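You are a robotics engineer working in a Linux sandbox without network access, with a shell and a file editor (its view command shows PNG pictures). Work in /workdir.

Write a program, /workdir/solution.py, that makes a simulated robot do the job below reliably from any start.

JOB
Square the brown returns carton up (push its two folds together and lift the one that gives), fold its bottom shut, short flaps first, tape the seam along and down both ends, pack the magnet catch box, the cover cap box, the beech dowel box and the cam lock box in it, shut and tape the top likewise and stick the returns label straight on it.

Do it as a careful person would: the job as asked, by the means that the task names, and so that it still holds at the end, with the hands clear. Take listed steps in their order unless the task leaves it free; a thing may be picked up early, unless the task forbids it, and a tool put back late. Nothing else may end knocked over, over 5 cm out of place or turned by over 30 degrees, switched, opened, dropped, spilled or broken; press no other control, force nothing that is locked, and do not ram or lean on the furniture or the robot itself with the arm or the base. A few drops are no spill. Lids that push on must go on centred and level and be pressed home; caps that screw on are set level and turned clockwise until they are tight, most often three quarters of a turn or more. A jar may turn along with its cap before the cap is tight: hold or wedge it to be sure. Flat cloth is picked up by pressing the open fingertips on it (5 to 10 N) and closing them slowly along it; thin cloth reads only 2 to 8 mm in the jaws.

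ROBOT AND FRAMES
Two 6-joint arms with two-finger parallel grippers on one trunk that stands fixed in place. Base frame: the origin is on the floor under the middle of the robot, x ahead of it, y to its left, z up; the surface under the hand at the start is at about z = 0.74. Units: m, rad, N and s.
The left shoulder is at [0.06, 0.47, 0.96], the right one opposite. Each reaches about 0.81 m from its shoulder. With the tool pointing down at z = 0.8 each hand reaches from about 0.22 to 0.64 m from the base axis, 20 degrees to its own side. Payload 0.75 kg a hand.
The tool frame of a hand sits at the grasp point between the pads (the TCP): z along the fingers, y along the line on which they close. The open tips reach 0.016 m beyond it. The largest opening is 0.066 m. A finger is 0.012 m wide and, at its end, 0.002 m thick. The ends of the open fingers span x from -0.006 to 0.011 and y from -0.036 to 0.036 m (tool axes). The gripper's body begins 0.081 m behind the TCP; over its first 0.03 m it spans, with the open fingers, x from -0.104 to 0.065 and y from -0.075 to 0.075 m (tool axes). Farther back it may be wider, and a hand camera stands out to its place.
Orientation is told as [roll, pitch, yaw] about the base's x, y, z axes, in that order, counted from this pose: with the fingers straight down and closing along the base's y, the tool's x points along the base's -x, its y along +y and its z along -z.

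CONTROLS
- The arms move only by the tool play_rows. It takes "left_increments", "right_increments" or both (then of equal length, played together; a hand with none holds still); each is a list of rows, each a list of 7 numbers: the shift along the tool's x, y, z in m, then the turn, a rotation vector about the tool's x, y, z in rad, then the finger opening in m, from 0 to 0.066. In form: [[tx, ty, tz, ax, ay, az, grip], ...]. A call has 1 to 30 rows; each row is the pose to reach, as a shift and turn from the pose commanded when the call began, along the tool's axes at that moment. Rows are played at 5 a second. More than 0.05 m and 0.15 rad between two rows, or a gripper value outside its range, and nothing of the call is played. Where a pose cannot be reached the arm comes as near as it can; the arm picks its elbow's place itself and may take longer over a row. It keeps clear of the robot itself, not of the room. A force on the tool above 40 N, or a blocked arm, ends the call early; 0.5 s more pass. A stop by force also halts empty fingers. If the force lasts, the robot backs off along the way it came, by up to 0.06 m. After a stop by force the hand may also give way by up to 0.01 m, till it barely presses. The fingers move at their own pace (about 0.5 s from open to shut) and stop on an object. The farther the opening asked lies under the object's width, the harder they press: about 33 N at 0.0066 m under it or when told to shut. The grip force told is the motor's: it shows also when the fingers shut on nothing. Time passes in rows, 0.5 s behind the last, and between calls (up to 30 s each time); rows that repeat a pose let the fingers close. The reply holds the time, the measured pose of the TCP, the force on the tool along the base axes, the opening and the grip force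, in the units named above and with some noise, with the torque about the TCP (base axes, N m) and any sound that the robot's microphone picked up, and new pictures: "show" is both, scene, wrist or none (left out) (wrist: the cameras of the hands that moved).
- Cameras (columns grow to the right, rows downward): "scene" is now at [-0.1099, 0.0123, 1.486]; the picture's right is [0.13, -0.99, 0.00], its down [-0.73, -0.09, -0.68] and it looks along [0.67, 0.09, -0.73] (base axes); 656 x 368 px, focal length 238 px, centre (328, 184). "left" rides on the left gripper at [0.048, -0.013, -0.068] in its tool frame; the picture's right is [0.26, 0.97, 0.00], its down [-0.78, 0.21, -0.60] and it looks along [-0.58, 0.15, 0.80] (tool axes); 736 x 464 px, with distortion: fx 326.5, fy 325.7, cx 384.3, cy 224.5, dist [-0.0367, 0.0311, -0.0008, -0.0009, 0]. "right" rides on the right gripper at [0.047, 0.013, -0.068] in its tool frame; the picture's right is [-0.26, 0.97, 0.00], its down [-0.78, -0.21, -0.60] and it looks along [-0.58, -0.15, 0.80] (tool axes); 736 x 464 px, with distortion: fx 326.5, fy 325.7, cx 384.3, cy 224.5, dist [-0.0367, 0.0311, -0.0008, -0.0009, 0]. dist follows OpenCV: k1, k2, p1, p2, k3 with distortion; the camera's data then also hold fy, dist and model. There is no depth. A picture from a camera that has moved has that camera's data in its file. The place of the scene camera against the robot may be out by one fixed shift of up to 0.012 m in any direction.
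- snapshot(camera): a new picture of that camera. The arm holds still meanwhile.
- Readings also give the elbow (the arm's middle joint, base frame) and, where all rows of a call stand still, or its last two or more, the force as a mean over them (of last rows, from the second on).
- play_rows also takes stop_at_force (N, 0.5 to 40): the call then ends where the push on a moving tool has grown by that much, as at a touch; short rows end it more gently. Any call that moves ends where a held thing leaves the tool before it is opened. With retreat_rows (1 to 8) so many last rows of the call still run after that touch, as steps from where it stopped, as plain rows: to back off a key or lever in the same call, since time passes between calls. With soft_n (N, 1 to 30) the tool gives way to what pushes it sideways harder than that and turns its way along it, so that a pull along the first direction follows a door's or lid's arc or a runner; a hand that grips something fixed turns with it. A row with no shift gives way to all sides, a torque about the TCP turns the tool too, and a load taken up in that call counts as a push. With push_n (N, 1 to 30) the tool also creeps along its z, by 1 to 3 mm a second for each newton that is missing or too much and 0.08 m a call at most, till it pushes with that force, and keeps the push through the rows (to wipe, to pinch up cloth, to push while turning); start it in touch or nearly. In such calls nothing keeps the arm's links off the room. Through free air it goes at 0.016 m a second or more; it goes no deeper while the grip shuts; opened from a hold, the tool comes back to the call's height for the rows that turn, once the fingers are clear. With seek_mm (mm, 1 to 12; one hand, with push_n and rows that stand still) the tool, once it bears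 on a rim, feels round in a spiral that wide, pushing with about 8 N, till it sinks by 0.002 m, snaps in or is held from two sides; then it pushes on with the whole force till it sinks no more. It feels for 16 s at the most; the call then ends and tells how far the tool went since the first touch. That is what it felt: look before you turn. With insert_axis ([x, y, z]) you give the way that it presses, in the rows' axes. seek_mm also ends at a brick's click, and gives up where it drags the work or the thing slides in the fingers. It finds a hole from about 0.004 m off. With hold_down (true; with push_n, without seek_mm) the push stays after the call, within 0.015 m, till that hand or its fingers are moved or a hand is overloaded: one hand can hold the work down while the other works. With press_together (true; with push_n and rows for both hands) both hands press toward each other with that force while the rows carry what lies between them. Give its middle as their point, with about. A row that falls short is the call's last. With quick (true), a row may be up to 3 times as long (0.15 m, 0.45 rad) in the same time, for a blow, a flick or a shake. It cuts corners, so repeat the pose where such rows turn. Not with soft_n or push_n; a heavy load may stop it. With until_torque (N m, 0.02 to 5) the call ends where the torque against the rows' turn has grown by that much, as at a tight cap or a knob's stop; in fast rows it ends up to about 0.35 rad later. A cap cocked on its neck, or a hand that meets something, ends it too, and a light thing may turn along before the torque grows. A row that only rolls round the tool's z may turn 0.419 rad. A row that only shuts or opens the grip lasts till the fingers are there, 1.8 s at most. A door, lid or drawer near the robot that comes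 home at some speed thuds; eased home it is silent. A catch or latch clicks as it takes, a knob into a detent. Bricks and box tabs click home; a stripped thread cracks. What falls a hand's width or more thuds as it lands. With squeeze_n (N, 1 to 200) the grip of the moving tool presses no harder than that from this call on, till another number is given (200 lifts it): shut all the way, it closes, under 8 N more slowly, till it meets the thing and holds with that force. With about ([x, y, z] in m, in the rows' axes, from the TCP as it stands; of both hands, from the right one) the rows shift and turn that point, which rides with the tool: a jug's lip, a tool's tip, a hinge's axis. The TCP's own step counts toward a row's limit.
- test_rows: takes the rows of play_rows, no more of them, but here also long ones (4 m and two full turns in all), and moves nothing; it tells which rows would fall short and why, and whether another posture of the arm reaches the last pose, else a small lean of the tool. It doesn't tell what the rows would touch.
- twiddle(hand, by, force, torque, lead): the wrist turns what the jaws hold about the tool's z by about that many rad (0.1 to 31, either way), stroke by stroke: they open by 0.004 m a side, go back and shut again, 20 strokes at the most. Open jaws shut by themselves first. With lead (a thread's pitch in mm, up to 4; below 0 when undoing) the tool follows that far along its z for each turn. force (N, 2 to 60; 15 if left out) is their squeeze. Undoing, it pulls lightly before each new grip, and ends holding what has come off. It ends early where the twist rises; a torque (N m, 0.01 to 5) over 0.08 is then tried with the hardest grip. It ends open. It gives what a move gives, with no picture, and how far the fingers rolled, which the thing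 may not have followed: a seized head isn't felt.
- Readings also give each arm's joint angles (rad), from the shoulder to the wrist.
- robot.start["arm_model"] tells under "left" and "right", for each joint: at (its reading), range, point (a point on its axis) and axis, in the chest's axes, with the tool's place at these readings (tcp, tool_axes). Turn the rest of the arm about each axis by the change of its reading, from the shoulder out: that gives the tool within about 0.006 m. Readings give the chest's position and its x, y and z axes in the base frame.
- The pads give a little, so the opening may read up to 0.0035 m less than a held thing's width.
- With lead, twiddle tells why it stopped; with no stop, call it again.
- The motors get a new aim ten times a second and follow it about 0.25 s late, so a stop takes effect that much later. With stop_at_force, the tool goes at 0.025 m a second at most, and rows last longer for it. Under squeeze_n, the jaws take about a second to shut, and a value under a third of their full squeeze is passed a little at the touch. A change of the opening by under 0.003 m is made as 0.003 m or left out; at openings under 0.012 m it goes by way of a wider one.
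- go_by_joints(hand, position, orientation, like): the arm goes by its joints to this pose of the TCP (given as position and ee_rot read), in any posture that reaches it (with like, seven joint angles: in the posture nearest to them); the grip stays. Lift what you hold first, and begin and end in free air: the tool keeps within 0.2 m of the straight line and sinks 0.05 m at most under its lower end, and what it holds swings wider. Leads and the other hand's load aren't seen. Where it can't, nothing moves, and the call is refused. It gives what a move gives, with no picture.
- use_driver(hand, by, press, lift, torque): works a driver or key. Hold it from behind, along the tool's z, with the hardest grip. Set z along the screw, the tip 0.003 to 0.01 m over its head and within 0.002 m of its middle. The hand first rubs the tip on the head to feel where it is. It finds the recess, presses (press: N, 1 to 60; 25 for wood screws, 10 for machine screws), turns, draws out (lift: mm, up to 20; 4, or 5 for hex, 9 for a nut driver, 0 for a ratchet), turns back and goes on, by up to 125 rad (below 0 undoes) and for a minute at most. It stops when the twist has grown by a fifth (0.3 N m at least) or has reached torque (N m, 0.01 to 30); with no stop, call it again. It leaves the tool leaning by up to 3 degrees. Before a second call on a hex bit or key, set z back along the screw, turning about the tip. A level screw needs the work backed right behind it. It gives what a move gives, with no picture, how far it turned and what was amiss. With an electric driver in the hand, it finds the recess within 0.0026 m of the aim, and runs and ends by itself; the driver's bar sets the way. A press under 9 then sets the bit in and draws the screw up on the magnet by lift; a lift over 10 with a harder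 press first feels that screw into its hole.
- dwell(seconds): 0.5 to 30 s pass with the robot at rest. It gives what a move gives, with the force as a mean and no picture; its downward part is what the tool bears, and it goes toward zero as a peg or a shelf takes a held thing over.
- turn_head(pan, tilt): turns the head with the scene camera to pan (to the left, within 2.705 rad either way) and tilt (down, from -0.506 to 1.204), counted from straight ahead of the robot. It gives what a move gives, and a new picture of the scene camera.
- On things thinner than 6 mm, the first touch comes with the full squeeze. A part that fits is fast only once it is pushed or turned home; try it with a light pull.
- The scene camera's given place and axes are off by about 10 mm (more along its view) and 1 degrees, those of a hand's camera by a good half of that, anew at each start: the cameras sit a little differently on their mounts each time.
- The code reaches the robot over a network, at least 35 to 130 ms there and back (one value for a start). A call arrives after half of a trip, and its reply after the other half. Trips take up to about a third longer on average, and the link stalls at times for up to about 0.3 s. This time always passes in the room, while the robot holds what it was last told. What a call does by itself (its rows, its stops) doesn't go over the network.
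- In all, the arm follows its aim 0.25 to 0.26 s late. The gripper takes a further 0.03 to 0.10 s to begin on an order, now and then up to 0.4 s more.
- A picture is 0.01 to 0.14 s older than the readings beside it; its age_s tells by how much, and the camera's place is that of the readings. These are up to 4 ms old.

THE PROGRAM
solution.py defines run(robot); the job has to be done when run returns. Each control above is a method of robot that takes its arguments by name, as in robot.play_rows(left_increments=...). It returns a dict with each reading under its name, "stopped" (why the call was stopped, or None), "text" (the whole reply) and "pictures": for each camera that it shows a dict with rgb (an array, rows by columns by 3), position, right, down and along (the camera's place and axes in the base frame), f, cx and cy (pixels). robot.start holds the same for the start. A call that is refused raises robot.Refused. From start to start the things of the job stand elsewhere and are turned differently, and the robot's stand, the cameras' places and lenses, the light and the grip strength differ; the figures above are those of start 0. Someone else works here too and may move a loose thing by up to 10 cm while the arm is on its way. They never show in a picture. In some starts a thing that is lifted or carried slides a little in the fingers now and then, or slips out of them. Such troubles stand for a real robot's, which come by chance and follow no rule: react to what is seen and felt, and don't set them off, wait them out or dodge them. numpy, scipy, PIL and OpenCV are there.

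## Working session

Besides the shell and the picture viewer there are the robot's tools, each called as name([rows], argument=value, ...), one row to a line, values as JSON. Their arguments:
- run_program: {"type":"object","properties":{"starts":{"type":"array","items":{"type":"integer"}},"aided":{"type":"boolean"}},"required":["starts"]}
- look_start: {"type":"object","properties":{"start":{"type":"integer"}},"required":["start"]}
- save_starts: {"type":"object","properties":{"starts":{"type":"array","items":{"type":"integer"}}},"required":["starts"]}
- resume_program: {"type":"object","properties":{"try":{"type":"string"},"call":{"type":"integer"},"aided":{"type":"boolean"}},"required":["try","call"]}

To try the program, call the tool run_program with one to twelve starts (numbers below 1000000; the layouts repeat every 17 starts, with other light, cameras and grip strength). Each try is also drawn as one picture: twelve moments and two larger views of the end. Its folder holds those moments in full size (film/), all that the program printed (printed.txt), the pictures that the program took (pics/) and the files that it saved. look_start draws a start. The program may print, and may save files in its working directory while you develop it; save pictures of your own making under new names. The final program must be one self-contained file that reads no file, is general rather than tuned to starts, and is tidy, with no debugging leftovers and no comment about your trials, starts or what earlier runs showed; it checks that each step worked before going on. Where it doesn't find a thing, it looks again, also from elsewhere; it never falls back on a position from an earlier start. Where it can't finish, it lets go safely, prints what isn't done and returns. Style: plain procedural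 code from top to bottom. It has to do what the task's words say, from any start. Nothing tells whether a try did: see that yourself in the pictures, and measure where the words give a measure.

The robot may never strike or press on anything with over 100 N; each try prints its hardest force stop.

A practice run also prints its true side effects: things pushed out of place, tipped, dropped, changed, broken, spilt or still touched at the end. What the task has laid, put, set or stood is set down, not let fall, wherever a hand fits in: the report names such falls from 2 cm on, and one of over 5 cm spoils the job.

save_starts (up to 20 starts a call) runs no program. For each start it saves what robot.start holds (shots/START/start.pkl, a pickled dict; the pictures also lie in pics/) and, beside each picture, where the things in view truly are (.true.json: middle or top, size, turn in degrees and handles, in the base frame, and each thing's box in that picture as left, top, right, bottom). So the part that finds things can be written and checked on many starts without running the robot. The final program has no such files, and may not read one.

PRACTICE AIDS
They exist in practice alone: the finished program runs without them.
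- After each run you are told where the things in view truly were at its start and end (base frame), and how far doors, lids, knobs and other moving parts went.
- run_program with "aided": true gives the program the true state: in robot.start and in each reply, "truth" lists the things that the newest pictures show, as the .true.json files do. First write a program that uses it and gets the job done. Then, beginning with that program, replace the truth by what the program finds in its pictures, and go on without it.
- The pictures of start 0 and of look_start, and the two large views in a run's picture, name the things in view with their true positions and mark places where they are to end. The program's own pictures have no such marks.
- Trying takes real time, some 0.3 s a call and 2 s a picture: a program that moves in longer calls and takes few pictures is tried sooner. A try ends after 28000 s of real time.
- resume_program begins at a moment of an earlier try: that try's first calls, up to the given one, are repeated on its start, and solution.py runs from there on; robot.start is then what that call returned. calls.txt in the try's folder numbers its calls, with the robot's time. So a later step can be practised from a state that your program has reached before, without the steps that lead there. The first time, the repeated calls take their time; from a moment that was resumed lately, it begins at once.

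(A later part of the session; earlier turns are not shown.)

```bash
cd /workdir && cat src/e_fold.py src/f_flaps.py
```

```text
# ---------------------------------------------------------------- the carton

# A stand is a frame on the table under the carton's middle, with x along its length, toward the left hand.
LENGTH, WIDTH, CARD, FLAP = 0.21, 0.15, 0.004, 0.076
LONG_WALL, SHORT_WALL = 0.101, 0.094
END, TOP = LENGTH / 2 + CARD, CARD / 2
UPRIGHT, LYING, UPSIDE_DOWN = 0, 90, 180


def middle_height(roll, skew=0.0):
    """The height of the carton's middle as it rests on the table, rolled about its length from upright."""
    up, across = math.cos(math.radians(roll)), abs(math.sin(math.radians(roll)))
    return across * (WIDTH / 2 * math.cos(math.radians(skew)) + CARD) + abs(up) * (LONG_WALL / 2 + (CARD / 2 if up > 0 else FLAP))


def carton_at(stand, roll, lift=0.0, skew=0.0):
    return stand @ shift(z=middle_height(roll, skew) + lift) @ spin(X, roll)


def carton_blocks(frame, skew, flaps):
    """The walls and flaps about the carton's middle.

    flaps has a row of angles for the top and one for the bottom: the two long flaps, then the two short ones.
    """
    blocks = []
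    for wall, side in enumerate((-1, 1, -1, 1)):
        if wall < 2:
            face, span, height = spin(Z, -skew) @ shift(y=side * WIDTH / 2) @ spin(Z, skew + 90 * side), LENGTH, LONG_WALL
        else:
            face, span, height = shift(side * LENGTH / 2) @ spin(Z, 90 - 90 * side - skew), WIDTH, SHORT_WALL
        blocks.append(block(frame @ face, (0, -span / 2, -height / 2), (CARD, span / 2, height / 2)))
        for end, angle in zip((0, 180), flaps[:, wall]):
            hinge = frame @ face @ spin(X, end) @ shift(CARD / 2, 0, height / 2) @ spin(Y, -angle)
            blocks.append(block(hinge, (-CARD / 2, 0.002 - span / 2, 0), (CARD / 2, span / 2 - 0.002, FLAP)))
    return blocks


def carton_points(roll):
    """Points on the edges of the walls and flaps, in the frame of the stand."""
    blocks = carton_blocks(carton_at(np.eye(4), roll, skew=JOB.skew), JOB.skew, JOB.flaps)
    return block_edges(blocks, 0.012)(blocks)[0]


def note_carton(stand, roll):
    JOB.stand, JOB.roll, points = stand, roll % 360, carton_points(roll)
    JOB.blocks["carton"] = [block(stand, points.min(axis=0), points.max(axis=0))]


def upper_flaps():
    """The angles of the flaps that are uppermost; writing to them changes what is known of the carton."""
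    return JOB.flaps[int(JOB.roll == UPSIDE_DOWN)]


def spot_carton(view, roll, skew):
    """The stand, to a centimetre, near the known one at which the carton's outline best parts card from the rest."""
    vote, best = np.clip(4 * (hue(view) - 0.6), -1, 1), (-math.inf, None)
    moves = corners((-0.14, -0.14, 0), (0.14, 0.14, 0), 29)[::29]
    for turn in range(-48, 49, 8):
        stand = JOB.stand @ spin(Z, turn)
        blocks = carton_blocks(carton_at(stand, roll, skew=skew), skew, JOB.flaps)
        points, ahead = block_edges(blocks, 0.012)(blocks)
        sides = silhouette_sides(view, points, ahead, blocks, [])
        normals = (normals_at(project(view, points), project(view, ahead)) * sides[:, None])[sides != 0]
        pixels = project(view, points[sides != 0] + moves[:, None])
        score = np.nan_to_num(sample(vote, pixels - 3 * normals) - sample(vote, pixels + 3 * normals)).mean(axis=1)
        score -= 0.5 * np.linalg.norm(moves, axis=1) + 0.002 * abs(turn)
        best = max(best, (score.max(), pose(moves[score.argmax()]) @ stand), key=lambda each: each[0])
    return best[1]


def sight_carton(view, roll, skew, loose):
    """Fits the carton. Gives the share of its outline that fits, and its stand, roll, skew and flaps."""
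    def unpack(x):
        return stand @ shift(x[0], x[1]) @ spin(Z, x[2]), roll, skew + x[3], JOB.flaps + x[4:].reshape(2, 4)

    def blocks_at(x):
        moved, _, skewed, flaps = unpack(x)
        return carton_blocks(carton_at(moved, roll, skew=skewed), skewed, flaps)

    stand, play = spot_carton(view, roll, skew), np.full((2, 4), 0.5)
    play[int(roll == UPSIDE_DOWN)] = loose
    edges, hiding = block_edges(blocks_at(np.zeros(12)), 0.006), robot_blocks()
    sizes = np.r_[0.02, 0.02, 10, 2 + 6 * (roll == LYING), play.ravel()]
    x, share = fit_outline(view, warmth(view), lambda x: edges(blocks_at(x)), sizes, (8, 6, 4, 2.5, 2), 10,
                           lambda x: silhouette_sides(view, *edges(blocks_at(x)), blocks_at(x), hiding))
    compare_carton(*unpack(x), share)  #D
    return share, *unpack(x)


def see_carton(loose=1.0, others=()):
    """Finds the carton anew, and its upper flaps within about so many degrees. Gives how far it had moved.

    Where it does not look as expected, the other pairs of roll and skew are tried as well.
    """
    for _ in range(3):
        view = look()
        found = [sight_carton(view, JOB.roll, JOB.skew, loose)]
        found += [sight_carton(view, *other, loose) for other in others if found[0][0] < 0.85]
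        share, stand, roll, skew, flaps = max(found, key=lambda each: each[0])
        if share > 0.55:
            moved = np.abs(put(stand, (END * X, -END * X)) - put(JOB.stand, (END * X, -END * X))).max()
            JOB.skew, JOB.flaps = skew, flaps
            note_carton(stand, roll)
            return moved
        take(JOB.robot.dwell(seconds=1.0))
    raise Trouble("the carton is not to be seen as it should stand")


def check_carton_stayed():
    if see_carton() > 0.008:
        raise Lost("the carton has been moved")


def both(plans, part, squeeze=0.0, along=X, speed=0.08):
    """Takes both hands through a part of their plans, pressing toward each other."""
    glide(*((arm, plan[part], -squeeze * arm.side * along) for arm, plan in zip(ARMS, plans)), speed=speed)


def together(found, room=1.0):
    """The merit, the plans and the first postures of what was found for each arm."""
    return min(room, *(each[0] for each in found)), [each[1] for each in found], [each[2] for each in found]


def take_places(planned, grips, what):
    """Brings both hands to the beginnings of their plans."""
    score, plans, starts = planned
    log("   places", what, round(score, 2))  #D
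    if score <= 0:
        raise Trouble(f"the arms find no way to {what}")
    for arm, plan, posture, grip in zip(ARMS, plans, starts, grips):
        arm.grip = grip
        swing(arm, plan[0], posture)
    return plans


# ---------------------------------------------------------------- squaring up

FLAT_POINTS = outline(rectangle((-0.127, -0.255), (0.127, 0.105), 0.005), 0.012)[0]
FOLD_GRIPS = (OPEN, 0.015)

# By how much the right fold is lifted, step by step, and how hard the folds are pushed together.
BREAKING = [(0, 10), (0.008, 14), (0.012, 16), (0.015, 18), (0.015, 18), (0.01, 20), (0, 22), (0, 24), (0, 26), (0, 28)]

# The opening angle, the tilt, the two hands' leans, the part of the way to the goal, and the squeeze.
SQUARING = [(22, 0, 25, 30, 0, 16), (35, 0.5, 25, 30, 0.05, 11), (60, 1, 30, 30, 0.55, 6), (85, 1, 42, 30, 1, 4),
            (105, 15, 50, 35, 1, 3), (137, 42, 60, 40, 1, 3.5), (105, 12, 50, 35, 1, 1.5), (90, 0, 44, 30, 1, 0)]


def see_flat(near=None):
    """The flat carton's pose as the scene camera sees it, near a pose or anywhere; None where it does not lie flat."""
    view = look()
    flat = spot_flat_carton(view) if near is None else near
    sight = None if flat is None else sight_flat_carton(view, flat, 8)
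    if sight:
        def moved(x):
            return flat @ nudge((x[0], x[1], 0, 0, 0, x[2]))

        def misfit(x):
            return sight[1] @ twist_of(inverse(moved(x) @ sight[0]) @ view.camera)

        x = solve(misfit, vec(0.1, 0.1, 0.5), 15.0, rounds=2)[0]
        log("    flat", fmt(moved(x)[:2, 3], 1, 3), "%.1f" % yaw_of(moved(x)), "misfit %.1f" % np.linalg.norm(misfit(x)), "ERR", fmt((moved(x) - true_flat())[:2, 3], 1000) if true_carton()[0] is not None else "")  #D
        return moved(x) if np.linalg.norm(misfit(x)) < 15 else None


def check_flat_stayed(flat):
    seen = see_flat(flat)
    if seen is None or np.abs(put(seen, FLAT_POINTS) - put(flat, FLAT_POINTS)).max() > 0.006:
        raise Lost("the carton has been moved")


def front_corner(point, heading, lean):
    """The leaning fingers' pose with the leading corners of their tips at a point."""
    return fingers(point, heading, lean) @ shift(x=0.003)


def at_fold(arm, flat, gap, height):
    """The arm's fingertips beside the flat carton's fold on its side, at a height over the table."""
    if arm is LEFT:
        return flat @ front_corner((0, 0.1025 + gap, 0.006 + height), -90, 25)
    return flat @ front_corner((-0.02, -0.2524 - gap, 0.007 + height), 90, 30)


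def fold_grips(flat, angle, tilt, left_lean, right_lean):
    """Both hands' poses at the folds, with the carton opened to an angle and tilted up on its lower right edge."""
    edge = vec(0, -LENGTH / 2, CARD + 0.0015)
    left = edge + LENGTH * spin(X, tilt)[:3, 1] + 0.002 * Z
    right = edge - WIDTH * spin(X, tilt - angle)[:3, 1] - 0.02 * X
    return flat @ front_corner(left, -90, left_lean), flat @ front_corner(right, 90, right_lean)


def plan_at_folds(ways):
    """The merit of a way for each hand, for the fingers as well as for the arms."""
    room = min(distance(np.concatenate([put(T, finger_points(grip)) for T in way]), things("carton"))
               for way, grip in zip(ways, FOLD_GRIPS))
    return together([best_plan(arm, [way], obstacles("carton")) for arm, way in zip(ARMS, ways)], room / 0.015)


def plan_breaking(flat):
    return plan_at_folds([[at_fold(arm, flat, *stop) for stop in ((0.012, 0.08), (0.008, 0.03), (0.005, 0.003))] for arm in ARMS])


def plan_opening(flat, goal):
    return plan_at_folds(list(zip(*(fold_grips(blend(flat, goal, key[4]), *key[:4]) for key in SQUARING))))


def dragging_way(start, goal, stance):
    way = [blend(start, goal, part) @ stance for part in (0, 0.33, 0.67, 1)]
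    return [raised(way[0], 0.05), *way, raised(way[-1], 0.06)]


def drag(arms, plans, force):
    """Sets the fingertips flat on a thing, and draws it over the table."""
    glide(*((arm, [raised(plan[1], 0.005)]) for arm, plan in zip(arms, plans)), speed=0.05)
    settle(*arms)
    feel(*((arm, -0.0015 * Z) for arm in arms))
    ways = [[raised(T, (arm.goal - plan[1])[2, 3]) for T in plan[1:]] for arm, plan in zip(arms, plans)]
    glide(*((arm, [way[0]] * 2, -force * Z) for arm, way in zip(arms, ways)))
    glide(*((arm, way[1:-1]) for arm, way in zip(arms, ways)), speed=0.04)
    glide(*((arm, [way[-2], way[-2]], 0 * Z) for arm, way in zip(arms, ways)))
    glide(*((arm, way[-1:]) for arm, way in zip(arms, ways)))
    park(*arms)


def plan_dragging(flat, goal):
    spots = {"left": [(-0.01, 0.06, 0.01), (-0.07, 0.06, 0.01), (-0.09, 0.08, 0.01)],
             "right": [(-0.01, -0.18, 0.015), (-0.06, -0.21, 0.015), (0.03, -0.12, 0.015)]}
    return together([best_plan(arm, [dragging_way(flat, goal, fingers(spot, -heading * arm.side, 4))
                                     for spot in spots[arm.name] for heading in (60, 90, 30)], obstacles("carton"), 0.4)
                     for arm in ARMS])


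def drag_flat(flat, goal):
    plans = take_places(plan_dragging(flat, goal), (0.04, 0.04), "draw the flat carton clear")
    check_flat_stayed(flat)
    drag(ARMS, plans, 7)


def between_tips():
    return put(LEFT.pose, TIP * Z) - put(RIGHT.pose, TIP * Z)


def break_open(flat):
    """Pushes the flat carton's two folds together and lifts the right one, until it gives. Gives the carton's pose.

    The left fingertips stand on the table; the right ones are level with the middle of their fold.
    """
    plans, inward = take_places(plan_breaking(flat), FOLD_GRIPS, "get at the carton's folds"), flat[:3, 1]
    check_flat_stayed(flat)
    both(plans, slice(1, None), speed=0.06)
    settle(LEFT, RIGHT)
    feel((LEFT, -0.0015 * Z), (RIGHT, -0.0015 * Z))
    log("   TOUCH", [round(1000 * (arm.goal - at_fold(arm, flat, 0, 0))[2, 3], 1) for arm in ARMS])  #D
    glide((LEFT, [LEFT.goal] * 2, -4 * Z), (RIGHT, [raised(RIGHT.goal, 0.004)] * 2))
    feel((RIGHT, 0.003 * inward))
    span = np.linalg.norm(between_tips())
    log("   SPAN %.1f" % (1000 * span), fmt(miss(LEFT), 1000), fmt(miss(RIGHT), 1000))  #D
    for lift, squeeze in BREAKING:
        along = unit(between_tips())
        give_way(RIGHT, along)
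        lifted = pose(lift * unit(Z - along * along[2])) @ RIGHT.goal
        glide((LEFT, [LEFT.goal] * 3, -4 * Z - squeeze * along),
              (RIGHT, [blend(RIGHT.goal, lifted, part) for part in (0.33, 0.67, 1)], squeeze * along))
        log("   B", squeeze, "h %.0f" % (-1000 * between_tips()[2]), "shrunk %.1f" % (1000 * (span - np.linalg.norm(between_tips()))), fmt(miss(LEFT), 1000), fmt(miss(RIGHT), 1000), "F", fmt(LEFT.force, 1, 0), fmt(RIGHT.force, 1, 0)); peek("b")  #D
        if np.linalg.norm(between_tips()) < span - 0.007:
            return flat @ shift(y=(LEFT.pose - at_fold(LEFT, flat, 0, 0))[:3, 3] @ inward)
    raise Trouble("the carton does not open")


def open_past_square(flat, goal, keys):
    """Takes the folds through the keys, well past square, so that the carton springs back square."""
    for before, after in zip(keys, keys[1:]):
        grips = [fold_grips(blend(flat, goal, key[4]), *key[:4]) for key in np.linspace(before, after, 5)[1:]]
        along = unit(put(grips[-1][0], TIP * Z) - put(grips[-1][1], TIP * Z))
        both(list(zip(*grips)), slice(None), after[5], along, 0.06)
        if after[0] > 130:
            peek("over")  #D
            take(JOB.robot.dwell(seconds=5))
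        if after[0] == 85: peek("phi%d" % after[0])  #D
    away = [shift(*(0.02 * arm.side * goal[:3, 1] + 0.01 * Z)) @ arm.goal for arm in ARMS]
    both([[T] for T in away], slice(None), speed=0.05)
    glide((LEFT, [shift(y=0.03, z=0.15) @ away[0]]), (RIGHT, [raised(away[1], 0.06)]), speed=0.2)
    JOB.skew = -1.5
    note_carton(goal @ spin(Z, 90), LYING)


# ---------------------------------------------------------------- moving the carton

def clasp(arm, spot, bearing, twirl):
    """The open fingertips flat on the short wall at the arm's end, the hand tilted a little toward a bearing."""
    return (pose(arm.side * END * X + spot) @ spin(X, bearing) @ spin(Z, 90 + 90 * arm.side) @ shift(-0.0007)
            @ fingers((0, 0, 0), 0, 83, twirl))


def cage(arm, diagonal, roll, lean, twirl):
    """The open fingers astride an upright corner at the arm's end."""
    upright = spin(X, -roll) @ spin(Z, 90 - 90 * arm.side)
    corner = upright @ shift(END, diagonal * (WIDTH / 2 + CARD), 0.025) @ spin(Z, 45 * diagonal)
    return corner @ fingers((0.006 * math.cos(math.radians(lean)) - OPEN / 2, 0, 0), 180, lean, twirl)


def plan_carrying(way, grips, outward, leeway_out):
    """Plans for both hands to come in along the outward line, take the carton through a list of poses, and leave."""
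    found = []
    for arm in ARMS:
        out, options = pose(arm.side * leeway_out * outward), []
        for grip in grips(arm):
            options.append([way[0] @ out @ grip, *(carton @ grip for carton in way), way[-1] @ out @ grip,
                            raised(way[-1] @ out @ grip, 0.01)])
        found.append(best_plan(arm, options, obstacles("carton")))
    room = room_for(put(inverse(carton_at(np.eye(4), UPRIGHT)), carton_points(UPRIGHT)), way[2:])
    return together(found, room)


def plan_turn(start, first_roll, goal, last_roll):
    """A quarter turn about the carton's length, held between the hands by its short walls."""
    way = [carton_at(blend(start, goal, part), first_roll + (last_roll - first_roll) * part, 0.015)
           for part in np.linspace(0, 1, 9)]
    way = [carton_at(start, first_roll), *way, carton_at(goal, last_roll, 0.003)]
    up = sum(spin(X, -roll)[:3, 2] for roll in (first_roll, last_roll))
    spot = up * (0, 0.033, 0.036 if up[2] > 0 else 0.005)
    return plan_carrying(way, lambda arm: [clasp(arm, spot, offset - (first_roll + last_roll) / 2, twirl)
                                           for offset in (45, -45, 30, -30) for twirl in (0, 180)], X, 0.022)


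def plan_slide(start, goal, roll):
    """A slide on the table, with the hands astride opposite corners. Flaps that stand up need them to lean well."""
    way = [carton_at(blend(start, goal, part), roll) for part in np.linspace(0, 1, 7)]
    leans = (55, 47, 40, 62) + (32, 25) * int(JOB.flaps[int(roll == UPSIDE_DOWN)].min() > 80)
    return max((plan_carrying(way, lambda arm: [cage(arm, diagonal, roll, lean, 0) for lean in leans],
                              spin(X, -roll)[:3, :3] @ unit((1, diagonal, 0)), 0.025) for diagonal in (-1, 1)),
               key=lambda each: each[0])


def carry(planned, squeeze, what):
    plans = take_places(planned, (OPEN, OPEN), what)
    check_carton_stayed()
    first, last = (unit(plans[0][k][:3, 3] - plans[0][k + step][:3, 3]) for k, step in ((0, 1), (-2, -1)))
    both(plans, slice(1, 2), speed=0.04)
    both([[plan[1]] * 3 for plan in plans], slice(None), squeeze, first)
    both(plans, slice(2, -3), squeeze, last)
    both(plans, slice(-3, -2), squeeze, last, 0.03)
    both([[plan[-3]] * 3 for plan in plans], slice(None))
    both(plans, slice(-2, None), speed=0.06)


def turn_carton(stand, roll):
    before = JOB.roll
    carry(plan_turn(JOB.stand, before, stand, roll), 8, "turn the carton")
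    note_carton(stand, roll)
    see_carton(others=[(before, JOB.skew)])
    if JOB.roll == before:
        raise Trouble("the carton has not turned over")


def slide_carton(stand):
    carry(plan_slide(JOB.stand, stand, JOB.roll), 4, "slide the carton")
    note_carton(stand, JOB.roll)
    see_carton()


# ---------------------------------------------------------------- the flaps

LONG, SHORT = slice(0, 2), slice(2, 4)
SPREAD = -35


def rim(stand=None, roll=None):
    """The frame amid the hinges of the long flaps that are uppermost."""
    stand, roll = (JOB.stand, JOB.roll) if stand is None else (stand, roll)
    return stand @ shift(z=middle_height(roll) + LONG_WALL / 2)


def long_hinge(top, side):
    """The frame of a long flap's hinge, with x outward and z up."""
    return top @ spin(Z, 90 * side) @ shift(x=(WIDTH + CARD) / 2)


def short_hinge(top, side):
    return top @ spin(Z, 90 - 90 * side) @ shift((LENGTH + CARD) / 2, 0, (SHORT_WALL - LONG_WALL) / 2)


def on_flap(hinge, angle, radius, skew, lean, roll, gap=0.0):
    """The fingertips on the outer face of a flap that is folded in by an angle."""
    return hinge @ fingers(put(spin(Y, -angle), (CARD + gap, 0, radius)), 180 + skew, lean, roll)


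def plan_pair(options_for):
    """The best plans for both hands, the right one clear of the left."""
    found, blocks = [], obstacles("carton")
    for arm in ARMS:
        found.append(best_plan(arm, options_for(arm), blocks))
        blocks = blocks + [each for T in (found[0][1] or [])[4:-4:3] for each in hand_blocks(T)]
    return together(found)


def there_and_back(first, way, lift):
    """A plan that leads to a way and along it, comes back by four poses, and rises from there."""
    return [first, *way, *way[-2:-6:-1], raised(way[-5], lift)]


def plan_spreading(top):
    def option(arm, lean, skew):
        way = [on_flap(long_hinge(top, -arm.side), angle, 0.05, skew, lean, 0, -0.012) for angle in range(18, -79, -12)]
        return there_and_back(raised(way[0], 0.05), way, 0.05)
    return plan_pair(lambda arm: [option(arm, *each) for each in ((30, 90), (30, 110), (40, 90), (30, 70))])


def plan_short_folds(top):
    def option(arm, roll):
        hinge = short_hinge(top, arm.side)
        way = [on_flap(hinge, angle, 0.045, 0, np.interp(angle, (90, 135, 180), (20, 10, -5)), roll)
               for angle in np.linspace(0, 165, 9)]
        return there_and_back(on_flap(hinge, 0, 0.05, 0, 20, roll, 0.022), way, 0.085)
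    return plan_pair(lambda arm: [option(arm, roll) for roll in (90, -90)])


def plan_long_folds(top, first):
    """Plans to fold in the long flaps, which stand at the first angle."""
    def option(arm, *stance):
        hinge = long_hinge(top, -arm.side)
        way = [on_flap(hinge, angle, np.interp(angle, (-30, 0), (0.055, 0.04)), *stance)
               for angle in (*np.linspace(first, 30, 4), 45, 60, 75, 88, 97)]
        return there_and_back(on_flap(hinge, first, 0.06, *stance, 0.032), way, 0.04)
    return plan_pair(lambda arm: [option(arm, skew, lean, roll) for lean in (40, 50) for skew in (30, 0, -30, 45, -45)
                                  for roll in (180, 90, -90)])


def bend_flaps(planned, force, what, which, angle):
    """Takes both hands through their plans, letting the creases set halfway, and looks for the flaps near an angle.

    The hands go step by step, since the carton slides away from one that gets ahead.
    """
    plans = take_places(planned, (0.0, 0.0), what)
    check_carton_stayed()
    both(plans, slice(1, 2), speed=0.04)
    for k in range(2, len(plans[0]) - 5):
        glide(*((arm, [plan[k]], force * unit((plan[k] - plan[k - 1])[:3, 3])) for arm, plan in zip(ARMS, plans)), speed=0.04)
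    peek("bent")  #D
    take(JOB.robot.dwell(seconds=5))
    both(plans, slice(-5, None), speed=0.06)
    upper_flaps()[which] = angle
    note_carton(JOB.stand, JOB.roll)
    park(LEFT, RIGHT)
    see_carton(12)


def spread_long_flaps():
    """Bends the long flaps outward, so that the hand fits in between them."""
    bend_flaps(plan_spreading(rim()), 0, "spread the flaps", LONG, SPREAD)


def fold_short_flaps():
    """Folds the short flaps well past level, so that they spring back to level."""
    bend_flaps(plan_short_folds(rim()), 0, "fold the short flaps", SHORT, 90)


def fold_long_flaps():
    bend_flaps(plan_long_folds(rim(), upper_flaps()[LONG].min()), 6, "fold the long flaps", LONG, 52)
```

```bash
cd /workdir && cat src/g_tape.py src/dev_tools.py
```

```text
# ---------------------------------------------------------------- taping

# The gun's frame lies amid its roller, with x along the handle toward the nose and y toward the blade and the roll.
ROLLER = 0.012
GUN_PARTS = [((-0.165, -0.012, -0.029), (0.012, 0.118, 0.029)), ((-0.298, 0.022, -0.029), (-0.165, 0.049, 0.02))]
GUN_MASS, GUN_MIDDLE, GUN_HANDLE = 0.24, vec(-0.1, 0.05, 0), vec(-0.182, 0.0354, 0)
GUN_ROLL = vec(-0.1074, 0.0624, 0)
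GUN_BODIES = cylinder(GUN_ROLL, 0.054, 0.027), rounded_box((-0.298, 0.024, -0.019), (-0.165, 0.0468, 0.019), 0.008)
GUN_GRIP = fingers(GUN_HANDLE - 0.008 * Z, 0, -3, 180)
ON_END, ON_TOP, DOWN_END = END + ROLLER, TOP + ROLLER, -0.048

# The roller's place along and above the seam, and how far the nose is swung forward from straight down.
GUN_WAY = [(-0.145, 0.04, 10), (-0.14, DOWN_END, 15), (-ON_END, DOWN_END, 15), (-ON_END, 0, 10), (-0.11, 0.02, 20),
           (-0.045, ON_TOP, 15), (0, ON_TOP, -10), (0.07, ON_TOP, -10), (0.095, ON_TOP, -42), (0.13, ON_TOP, -57),
           (ON_END, DOWN_END, -57), (ON_END, DOWN_END, -30), (0.16, -0.03, -30), (0.16, 0.04, -30)]


def spot_gun(view, centre, half):
    """Likely poses of the gun, to a centimetre, by its red hub and handle and its orange roll."""
    red, green, blue = np.moveaxis(np.log(cv2.GaussianBlur(view.rgb, (0, 0), 0.7) + 12), -1, 0)
    scarlet, orange = (red - green > 0.4) & (green - blue < 0.25), (red - blue > 0.6) & (green - blue > 0.25)
    parts = [(scarlet, lambda u, v: np.hypot(u, v) < 0.028), (orange, lambda u, v: abs(np.hypot(u, v) - 0.046) < 0.006),
             (scarlet, lambda u, v: within((0.055, 0.009))(u + 0.125, v + 0.027))]
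    found = spot(view, parts, centre, half, TABLE + 0.052, 0.004, range(-180, 180, 4), 2)
    log("    gun spot", [round(float(f[0]), 2) for f in found])  #D
    return [raised(roll, -0.023) @ pose(-GUN_ROLL) for score, roll in found if score > 0.68]


def sight_gun(view, gun, sizes=(0.01, 0.01, 0.002, 0.003, 0.003, 0.08), reach=0.01, least=0.55):
    """Fits the outlines of the gun's roll and handle. Gives the gun's pose, or None."""
    image, handle = warmth(view), gun @ pose(GUN_HANDLE)
    for search in (reach, reach / 3):
        segments = [each for body in GUN_BODIES for each in silhouette(view, handle, body - GUN_HANDLE)]
        handle, share = fit_rigid(view, image, handle, segments, sizes, search, 15)
    log("    gun", fmt(twist_of(inverse(gun @ pose(GUN_HANDLE)) @ handle), 1000), "%.2f" % share)  #D
    return handle @ pose(-GUN_HANDLE) if share > least else None


def gun_at(x, z, nose, top=None, hold=None):
    """The tool's pose with the roller at a place over the seam, and the gun's nose swung forward from straight down."""
    top, hold = (rim(), JOB.hold) if top is None else (top, hold)
    return top @ pose((x, 0, z), np.column_stack([-Z, -X, Y])) @ spin(Z, -nose) @ hold


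def plan_taping(top, hold=GUN_GRIP):
    return merit(RIGHT, [gun_at(*each, top, hold) for each in GUN_WAY], obstacles("carton", "gun"))


def plan_end_hold(top):
    """The left hand's open fingers on both long flaps, at the end where the tape stops."""
    return best_plan(LEFT, [[top @ fingers((0.085, 0, z), 180, 6, roll) for z in (0.075, 0.004)]
                            for roll in (180, 170, 190, 162, 198)], obstacles("carton"))


def plan_side_hold(top):
    """The left hand's fingers on the far long flap, out of the gun's way."""
    return best_plan(LEFT, [[top @ fingers((0.05, -0.057, z), heading, 27, 180) for z in (0.045, 0.005)]
                            for heading in (110, 100, 120)], obstacles("carton"))


def hold_down(planned, force):
    score, plan, posture = planned
    if score <= 0:
        raise Trouble("the left arm finds no way to hold the carton down")
    LEFT.grip = OPEN
    swing(LEFT, plan[0], posture)
    move(LEFT, plan[1], speed=0.04)
    move(LEFT, *[plan[1]] * 3, push=-force * Z)


def let_up():
    move(LEFT, *[LEFT.goal] * 2, push=0 * Z)
    move(LEFT, raised(LEFT.goal, 0.04), speed=0.05)


def plan_gun_grip(gun):
    """The way down to the handle. The wrist cannot roll quite half round, which a slight cant makes up for."""
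    grips = [gun @ pose(GUN_HANDLE) @ spin(X, cant) @ spin(Z, twist) @ pose(-GUN_HANDLE) @ GUN_GRIP
             for twist in (0, 2, -2, 4, -4, 8, -8) for cant in (0, 2, -2, 3.5, -3.5)]
    for grip in grips:
        room, posture = best_posture(RIGHT, [raised(grip, z) for z in (0.06, 0.03, 0)])
        if room > 0.04:
            return grip, posture
    raise Trouble("the right arm finds no way to the tape gun's handle")


def carry_gun(hold):
    """Notes the tool's pose in the frame of the gun that it holds."""
    JOB.hold, gun = hold, inverse(hold)
    RIGHT.point, RIGHT.load = gun[:3, 3], (GUN_MASS, put(gun, GUN_MIDDLE))
    RIGHT.held = put(gun, np.concatenate([corners(low, high, 3) for low, high in GUN_PARTS]))


def note_gun(gun):
    JOB.gun, JOB.blocks["gun"] = gun, [block(gun, low, high) for low, high in GUN_PARTS]


def find_gun():
    note_gun(find(RIGHT, "tape gun", spot_gun, sight_gun, GUN_MIDDLE - 0.04 * X, JOB.gun))


def see_gun_in_hand():
    """Finds how the gun has settled between the fingers."""
    view = look(RIGHT)
    tool = view.camera @ inverse(eye_in_tool(RIGHT))
    if not 0.017 < RIGHT.width < 0.028:
        raise Lost("the tape gun is not between the fingers")
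    gun = sight_gun(view, tool @ inverse(JOB.hold), (0.006, 0.0015, 0.006, 0.015, 0.12, 0.015), 0.008, 0.35)
    carry_gun(JOB.hold if gun is None else inverse(gun) @ tool)


def lift_gun():
    grip, posture = plan_gun_grip(JOB.gun)
    RIGHT.grip, hold = 0.05, inverse(JOB.gun) @ grip
    swing(RIGHT, raised(grip, 0.06), posture)
    JOB.gun = close_in(RIGHT, JOB.gun, hold, lambda view, gun: sight_gun(view, gun, least=0.45), [raised(hold, 0.06)])
    set_grip(RIGHT, 0.0, squeeze_n=200)
    del JOB.blocks["gun"]
    carry_gun(GUN_GRIP)
    move(RIGHT, raised(RIGHT.goal, 0.02), speed=0.03)
    move(RIGHT, raised(RIGHT.goal, 0.04), speed=0.08)
    see_gun_in_hand()


def take_gun():
    for _ in range(5):
        try:
            return lift_gun()
        except Lost as why:
            log("   LOST", why)  #D
            empty_hand(RIGHT)
            find_gun()
    raise Trouble("the tape gun cannot be held")


def put_gun_back():
    """Lays the gun down where it was taken from."""
    grip, posture = plan_gun_grip(JOB.gun)
    grip = grip @ inverse(GUN_GRIP) @ JOB.hold
    swing(RIGHT, raised(grip, 0.06), posture_near(RIGHT, raised(grip, 0.06), posture))
    move(RIGHT, raised(grip, 0.03), grip, speed=0.04)
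    empty_hand(RIGHT)
    move(RIGHT, grip)
    set_grip(RIGHT, 0.05)
    move(RIGHT, raised(grip, 0.07))
    note_gun(JOB.gun)
    park(RIGHT)


def heard(sound):
    """Whether the sound has been heard since the last time of asking."""
    was, JOB.heard = sound in JOB.heard, JOB.heard.replace(sound, "")
    return was


def roll_to(x, z, nose, press, ahead, slack):
    """Rolls on to a place, pressing on the carton, and pulling the harder the more the roller trails.

    Gives how far off that place the roller ends.
    """
    tape, top = JOB.tape, rim()
    goal = vec(x, 0, z) + tape.offset
    for _ in range(5):
        push = top[:3, :3] @ (press + tape.pull * ahead + tape.aside * Y)
        move(RIGHT, gun_at(goal[0], goal[2], nose), push=push, speed=0.04)
        off = put(inverse(top) @ RIGHT.pose, RIGHT.point) - goal
        log("  R", fmt(goal - tape.offset, 1000, 0), "off", fmt(off, 1000), "pull %.1f aside %.1f" % (tape.pull, tape.aside), "w%.1f" % (RIGHT.width * 1000), "e5 %.0f" % (1000 * (postures_as_read(RIGHT, RIGHT.sent) - RIGHT.q)[5]), JOB.heard[-10:])  #D
        tape.pull = np.clip(tape.pull - 300 * (off @ ahead), -2, 8)
        tape.aside = np.clip(tape.aside - 250 * off[1], -5, 5)
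        if off @ ahead > -slack:
            return off
    raise Trouble("the tape gun is stuck")


def anchor_tape():
    """Presses the tape's end on the first end wall, and rolls up until the tape is heard to come off the roll."""
    tape = JOB.tape
    for force in (4.5, 5.5, 6.5):
        tape.pull = 0.0
        roll_to(-ON_END - 0.005, DOWN_END, 15, 0 * X, -Z, 0.004)
        tape.pull = 0.0
        heard("rip")
        tape.offset[0] += roll_to(-ON_END, DOWN_END, 15, force * X, Z, 1.0)[0] - 0.002
        tape.pull = 1.0
        for z in (-0.034, -0.018):
            roll_to(-ON_END, z, 14, force * X, Z, 0.008)
        if heard("rip"):
            return
        roll_to(-ON_END - 0.005, -0.018, 15, 0 * X, Z, 1.0)
    raise Trouble("the tape does not stick to the carton")


def tape_onto_top():
    tape = JOB.tape
    roll_to(-ON_END, -0.002, 10, 4 * X, Z, 0.003)
    roll_to(0.002 - ON_END, 0.010, 15, 3.5 * X, Z, 0.003)
    roll_to(0.008 - ON_END, ON_TOP + 0.006, 20, 2.5 * X, Z, 0.002)
    tape.pull, tape.offset = 2.0, tape.offset / 2
    roll_to(-0.095, ON_TOP + 0.008, 20, 0 * Z, X, 0.005)
    tape.offset[2] = roll_to(-0.092, ON_TOP + 0.003, 20, -7 * Z, X, 0.006)[2] + 0.003
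    for x in (-0.07, -0.045):
        roll_to(x, ON_TOP, 15, -7 * Z, X, 0.006)


def tape_along_and_down():
    """The roller goes round the second edge without pressing, which would tip the carton."""
    tape = JOB.tape
    tape.pull = 0.5
    for x in (-0.02, 0.01, 0.04, 0.07):
        roll_to(x, ON_TOP, -10, -6 * Z, X, 0.008)
        if x > 0 and see_carton() > 0.012:
            raise Trouble("the tape gun drags the carton along")
    for x, nose, force in ((0.09, -20, 5), (0.095, -42, 4), (0.103, -48, 3)):
        roll_to(x, ON_TOP, nose, -force * Z, X, 0.008)
    roll_to(0.115, ON_TOP + 0.002, -55, 0 * Z, X, 0.004)
    roll_to(ON_END + 0.009, ON_TOP, -57, 0 * Z, X, 0.004)
    tape.pull, tape.offset = 0.3, np.zeros(3)
    roll_to(ON_END + 0.009, 0.0, -57, 0 * Z, -Z, 0.004)
    roll_to(ON_END + 0.007, -0.012, -57, 0 * Z, -Z, 0.004)
    for z in (-0.014, -0.03, DOWN_END):
        roll_to(ON_END, z, -57, -2.5 * X, -Z, 0.006)


def cut_tape():
    """Swings the blade into the tape."""
    heard("snap")
    for nose in (-50, -44, -38, -32, -26, -20):
        roll_to(ON_END, DOWN_END, nose, -2 * X, -Z, 0.02)
        if heard("snap"):
            for stop in np.r_[np.linspace((ON_END + 0.02, DOWN_END, nose), GUN_WAY[-2], 3), np.linspace(*GUN_WAY[-2:], 4)[1:]]:
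                move(RIGHT, gun_at(*stop), push=0 * Z, speed=0.06)
            return
    raise Trouble("the tape is not cut")


def tape_seam():
    """Holds the long flaps shut, and runs the tape up one end, along the seam and down the other end."""
    take_gun()
    hold_down(plan_end_hold(rim()), 10)
    upper_flaps()[:] = 90
    see_carton()
    score, posture = plan_taping(rim(), JOB.hold)
    log("   taping", round(score, 2))  #D
    if score <= 0:
        raise Trouble("the right arm finds no way along the seam")
    swing(RIGHT, gun_at(*GUN_WAY[0]), posture)
    see_gun_in_hand()
    move(RIGHT, gun_at(*GUN_WAY[0]), gun_at(*GUN_WAY[1]), speed=0.06)
    JOB.tape = SimpleNamespace(offset=np.zeros(3), pull=0.0, aside=0.0)
    anchor_tape()
    tape_onto_top()
    peek("top")  #D
    let_up()
    move(LEFT, shift(0.04, 0.1, 0.05) @ LEFT.goal)
    hold_down(plan_side_hold(rim()), 14)
    tape_along_and_down()
    peek("b")  #D
    cut_tape()
    let_up()
    park(LEFT)
    put_gun_back()
    see_carton()

# ---------------------------------------------------------------- development only
import pickle, time, base64, zlib, traceback
DEV = SimpleNamespace(calls=0, truth=[], n=0, log=None, tag="", clock=0.0, quiet=False, rows=[], names=[])
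def log(*a):
    if DEV.log is None: DEV.log = open("log.txt", "w")
    print(*a, file=DEV.log, flush=True)
class Counted:
    def __init__(s, robot): s._r = robot
    def __getattr__(s, name):
        a = getattr(s._r, name)
        if name in ("start", "Refused"): return a
        def call(**kw):
            r = a(**kw)
            DEV.calls += 1
            if isinstance(r, dict):
                if r.get("truth") and name == "snapshot": DEV.truth = r["truth"]
                DEV.clock = r.get("clock", DEV.clock)
            return r
        return call
def fmt(v, k=1, d=1): return "[" + " ".join("%.*f" % (d, x * k) for x in v) + "]"
def trace(arms, reply):
    extra = [l for l in reply["text"].split("\n") if l and "joints allow" not in l and not l.startswith(("left_", "right_", "clock", "chest", "head", "stops so", "truth", "pictures"))]
    for arm in arms:
        e = twist_of(pose(-arm.goal[:3, 3]) @ arm.pose @ inverse(pose((0, 0, 0), arm.goal[:3, :3])))
        log("    %d %s p%s e%s r%s f%s w%.1f q%s" % (DEV.calls, arm.name[0], fmt(put(arm.pose, TIP * Z), 1, 3), fmt(e[:3], 1000), fmt(np.degrees(e[3:])), fmt(arm.force, 1, 0), arm.width * 1000, fmt(arm.q, 1, 1)))
        c = postures_as_read(arm, arm.sent) if postures(arm, pose(arm.error[6:9]) @ arm.sent) else arm.q
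        DEV.rows.append((DEV.calls, arm.name, arm.q, arm.aim, c, arm.force, arm.torque, arm.drag.copy(), arm.push.copy(), arm.load))
    if extra or reply["stopped"]: log("    !!", reply["stopped"], "|".join(extra)[:300])
def angles(tr):
    K, phi, flaps = true_carton()
    where = "" if K is None else "K%s x%s z%s" % (fmt(K[:3, 3], 1, 3), fmt(K[:3, 0], 1, 2), fmt(K[:3, 2], 1, 2))
    return "%s phi=%.1f " % (where, phi) + " ".join("%s=%.0f" % kv for kv in sorted(flaps.items()) if abs(kv[1]) > 1.5)
def keep(view, name):
    DEV.n += 1
    file = "v%03d%s_%s" % (DEV.n, name[0], DEV.tag)
    with open(file + ".pkl", "wb") as f:
        v = dict(vars(view)); v["rgb"] = view.rgb.astype(np.uint8)
        pickle.dump({"view": v, "name": DEV.tag, "calls": DEV.calls, "truth": DEV.truth, "arms": [dict(vars(a)) for a in ARMS], "job": {k: x for k, x in vars(JOB).items() if k != "robot"}}, f)
    log(" ", file, "t=%.0f" % DEV.clock, angles(DEV.truth) if name == "scene" else "")
def peek(tag, arm=None):
    old, DEV.tag = DEV.tag, tag
    v = look(arm); DEV.tag = old
    return v
def true(name):
    for t in DEV.truth:
        if t["name"] in (name, ("brown returns carton " + name).strip()): return t
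def true_carton():
    """Tube frame (x to the left wall, y to the back wall, z to the top), wall angle, flap angles."""
    w = true("left wall") or true("right wall")
    phi = w["now"] if w else (180 - true("back wall")["now"] if true("back wall") else 90)
    s = vec(-math.cos(math.radians(phi)), math.sin(math.radians(phi)), 0); n = vec(s[1], -s[0], 0)
    mid = {"front": (-0.075 * s, -Y, 0.0505), "back": (0.075 * s, Y, 0.0505), "left": (0.105 * X, n, 0.047), "right": (-0.105 * X, -n, 0.047)}
    A, B, flaps = [], [], {}
    for k, (c, out, h) in mid.items():
        t = true("" if k == "front" else k + " wall")
        if t and "centre" in t: A.append(c + 0.002 * out); B.append(t["centre"])
        for e, sg in (("top", 1), ("bottom", -1)):
            t = true("%s %s flap" % (k, e))
            if t:
                p = c + 0.002 * out + sg * h * Z; f = math.radians(t["now"]); flaps[k[0] + e[0]] = t["now"]
                A += [p, p + 0.038 * (sg * math.cos(f) * Z - math.sin(f) * out)]; B += [t["pivot"], t["centre"]]
    if len(A) < 4: return None, phi, flaps
    A, B = np.array(A), np.array(B, float)
    u, _, vt = np.linalg.svd((B - B.mean(0)).T @ (A - A.mean(0))); R = u @ np.diag([1, 1, np.linalg.det(u @ vt)]) @ vt
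    return pose(B.mean(0) - R @ A.mean(0), R), phi, flaps
def true_flat():
    K, phi, _ = true_carton()
    c = put(K, 0.075 * vec(math.cos(math.radians(phi)), -math.sin(math.radians(phi)), 0))
    return on_table(c[0], c[1], yaw_of(K) - 90)
def checkpoint(name):
    DEV.tag = name
    log("==", name, "call", DEV.calls, "t=%.0f" % DEV.clock, "real %.0f" % (time.time() - DEV.t0))
    with open("ck_%s.pkl" % name, "wb") as f:
        pickle.dump({"name": name, "truth": DEV.truth, "calls": DEV.calls, "arms": [dict(vars(a)) for a in ARMS], "job": {k: v for k, v in vars(JOB).items() if k != "robot"}}, f)
def dev_run(robot, steps):
    DEV.t0 = time.time()
    robot = Counted(robot)
    names = [s.__name__ + "2" * (s in steps[:k]) for k, s in enumerate(steps)]
    steps = list(zip(steps, names))
    if RESUME:
        ck = pickle.loads(zlib.decompress(base64.b64decode(RESUME)))
        for a, d in zip(ARMS, ck["arms"]): vars(a).update(d)
        vars(JOB).update(ck["job"]); JOB.robot = robot; DEV.calls = ck["calls"]; DEV.truth = ck.get("truth", [])
        steps = steps[names.index(FIRST or ck["name"]):]
    else:
        begin(robot)
    try:
        for s, name in steps:
            checkpoint(name)
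            persist(s)
            if name == LAST: break
        checkpoint("end")
    except Exception:
        tb = traceback.format_exc().strip().split("\n"); log("FAILED", tb[-1], [l.split(", ", 1)[1] for l in tb if l.startswith("  File")][-6:]); print("FAILED", tb[-1])
    with open("rows.pkl", "wb") as f: pickle.dump(DEV.rows, f)
def spy(arm, eye, target, low=0.79):
    best = None
    for h in range(0, 360, 15):
        T = aiming(arm, np.array(eye, float), target, h) @ np.eye(4)
        for roll in range(0, 360, 15):
            T = aiming(arm, np.array(eye, float), target, h); room, q = best_posture(arm, [T])
            z = min(put(T, p)[2] for p in ((0, 0.04, 0.016), (0, -0.04, 0.016), (0, 0.075, -0.09), (0, -0.075, -0.09), (-0.104, 0, -0.12), (0, 0, -0.2)))
            if z > low and room > 0.05 and (best is None or min(room, 0.3) + z > best[0]): best = (min(room, 0.3) + z, T, q)
            break
    if best is None: raise Trouble("no spy pose")
    swing(arm, best[1], best[2])
def true_stand():
    K, phi, _ = true_carton()
    x = K[:3, 0] if JOB.stand[:3, 0] @ K[:3, 0] > 0 else -K[:3, 0]
    return on_table(K[0, 3], K[1, 3], math.degrees(math.atan2(x[1], x[0])))
def true_things():
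    JOB.blocks = getattr(JOB, "blocks", {})
    for t in DEV.truth:
        key = {"label feeder": "feeder", "returns board": "board", "red tape gun": "gun"}.get(t["name"], t["name"] if t["name"].endswith(" box") else None)
        if key: s = t["size"]; JOB.blocks[key] = [block(on_table(*t["centre"][:2], t["yaw"]), (-s[0] / 2, -s[1] / 2, 0), (s[0] / 2, s[1] / 2, t["foot_top_z"][1] - TABLE))]
def compare_carton(stand, roll, skew, flaps, share):
    K, phi, fl = true_carton()
    text = "    carton r%d (%.3f %.3f %.1f) skew %.1f flaps %s share %.2f" % (roll, *stand[:2, 3], yaw_of(stand), skew, fmt(flaps[int(roll == 180)], 1, 0), share)
    if K is not None: text += " ERR %s %.1f skew %.1f" % (fmt((stand - K)[:2, 3], 1000), wrap(yaw_of(stand) - yaw_of(K), 180), phi - 90)
    log(text)
def gun_true():
    t = true("red tape gun")
    return pose(t["centre"]) @ spin(Z, t["yaw"]) @ shift(0.0343 + 0.1074, 0.008 - 0.0624)
```

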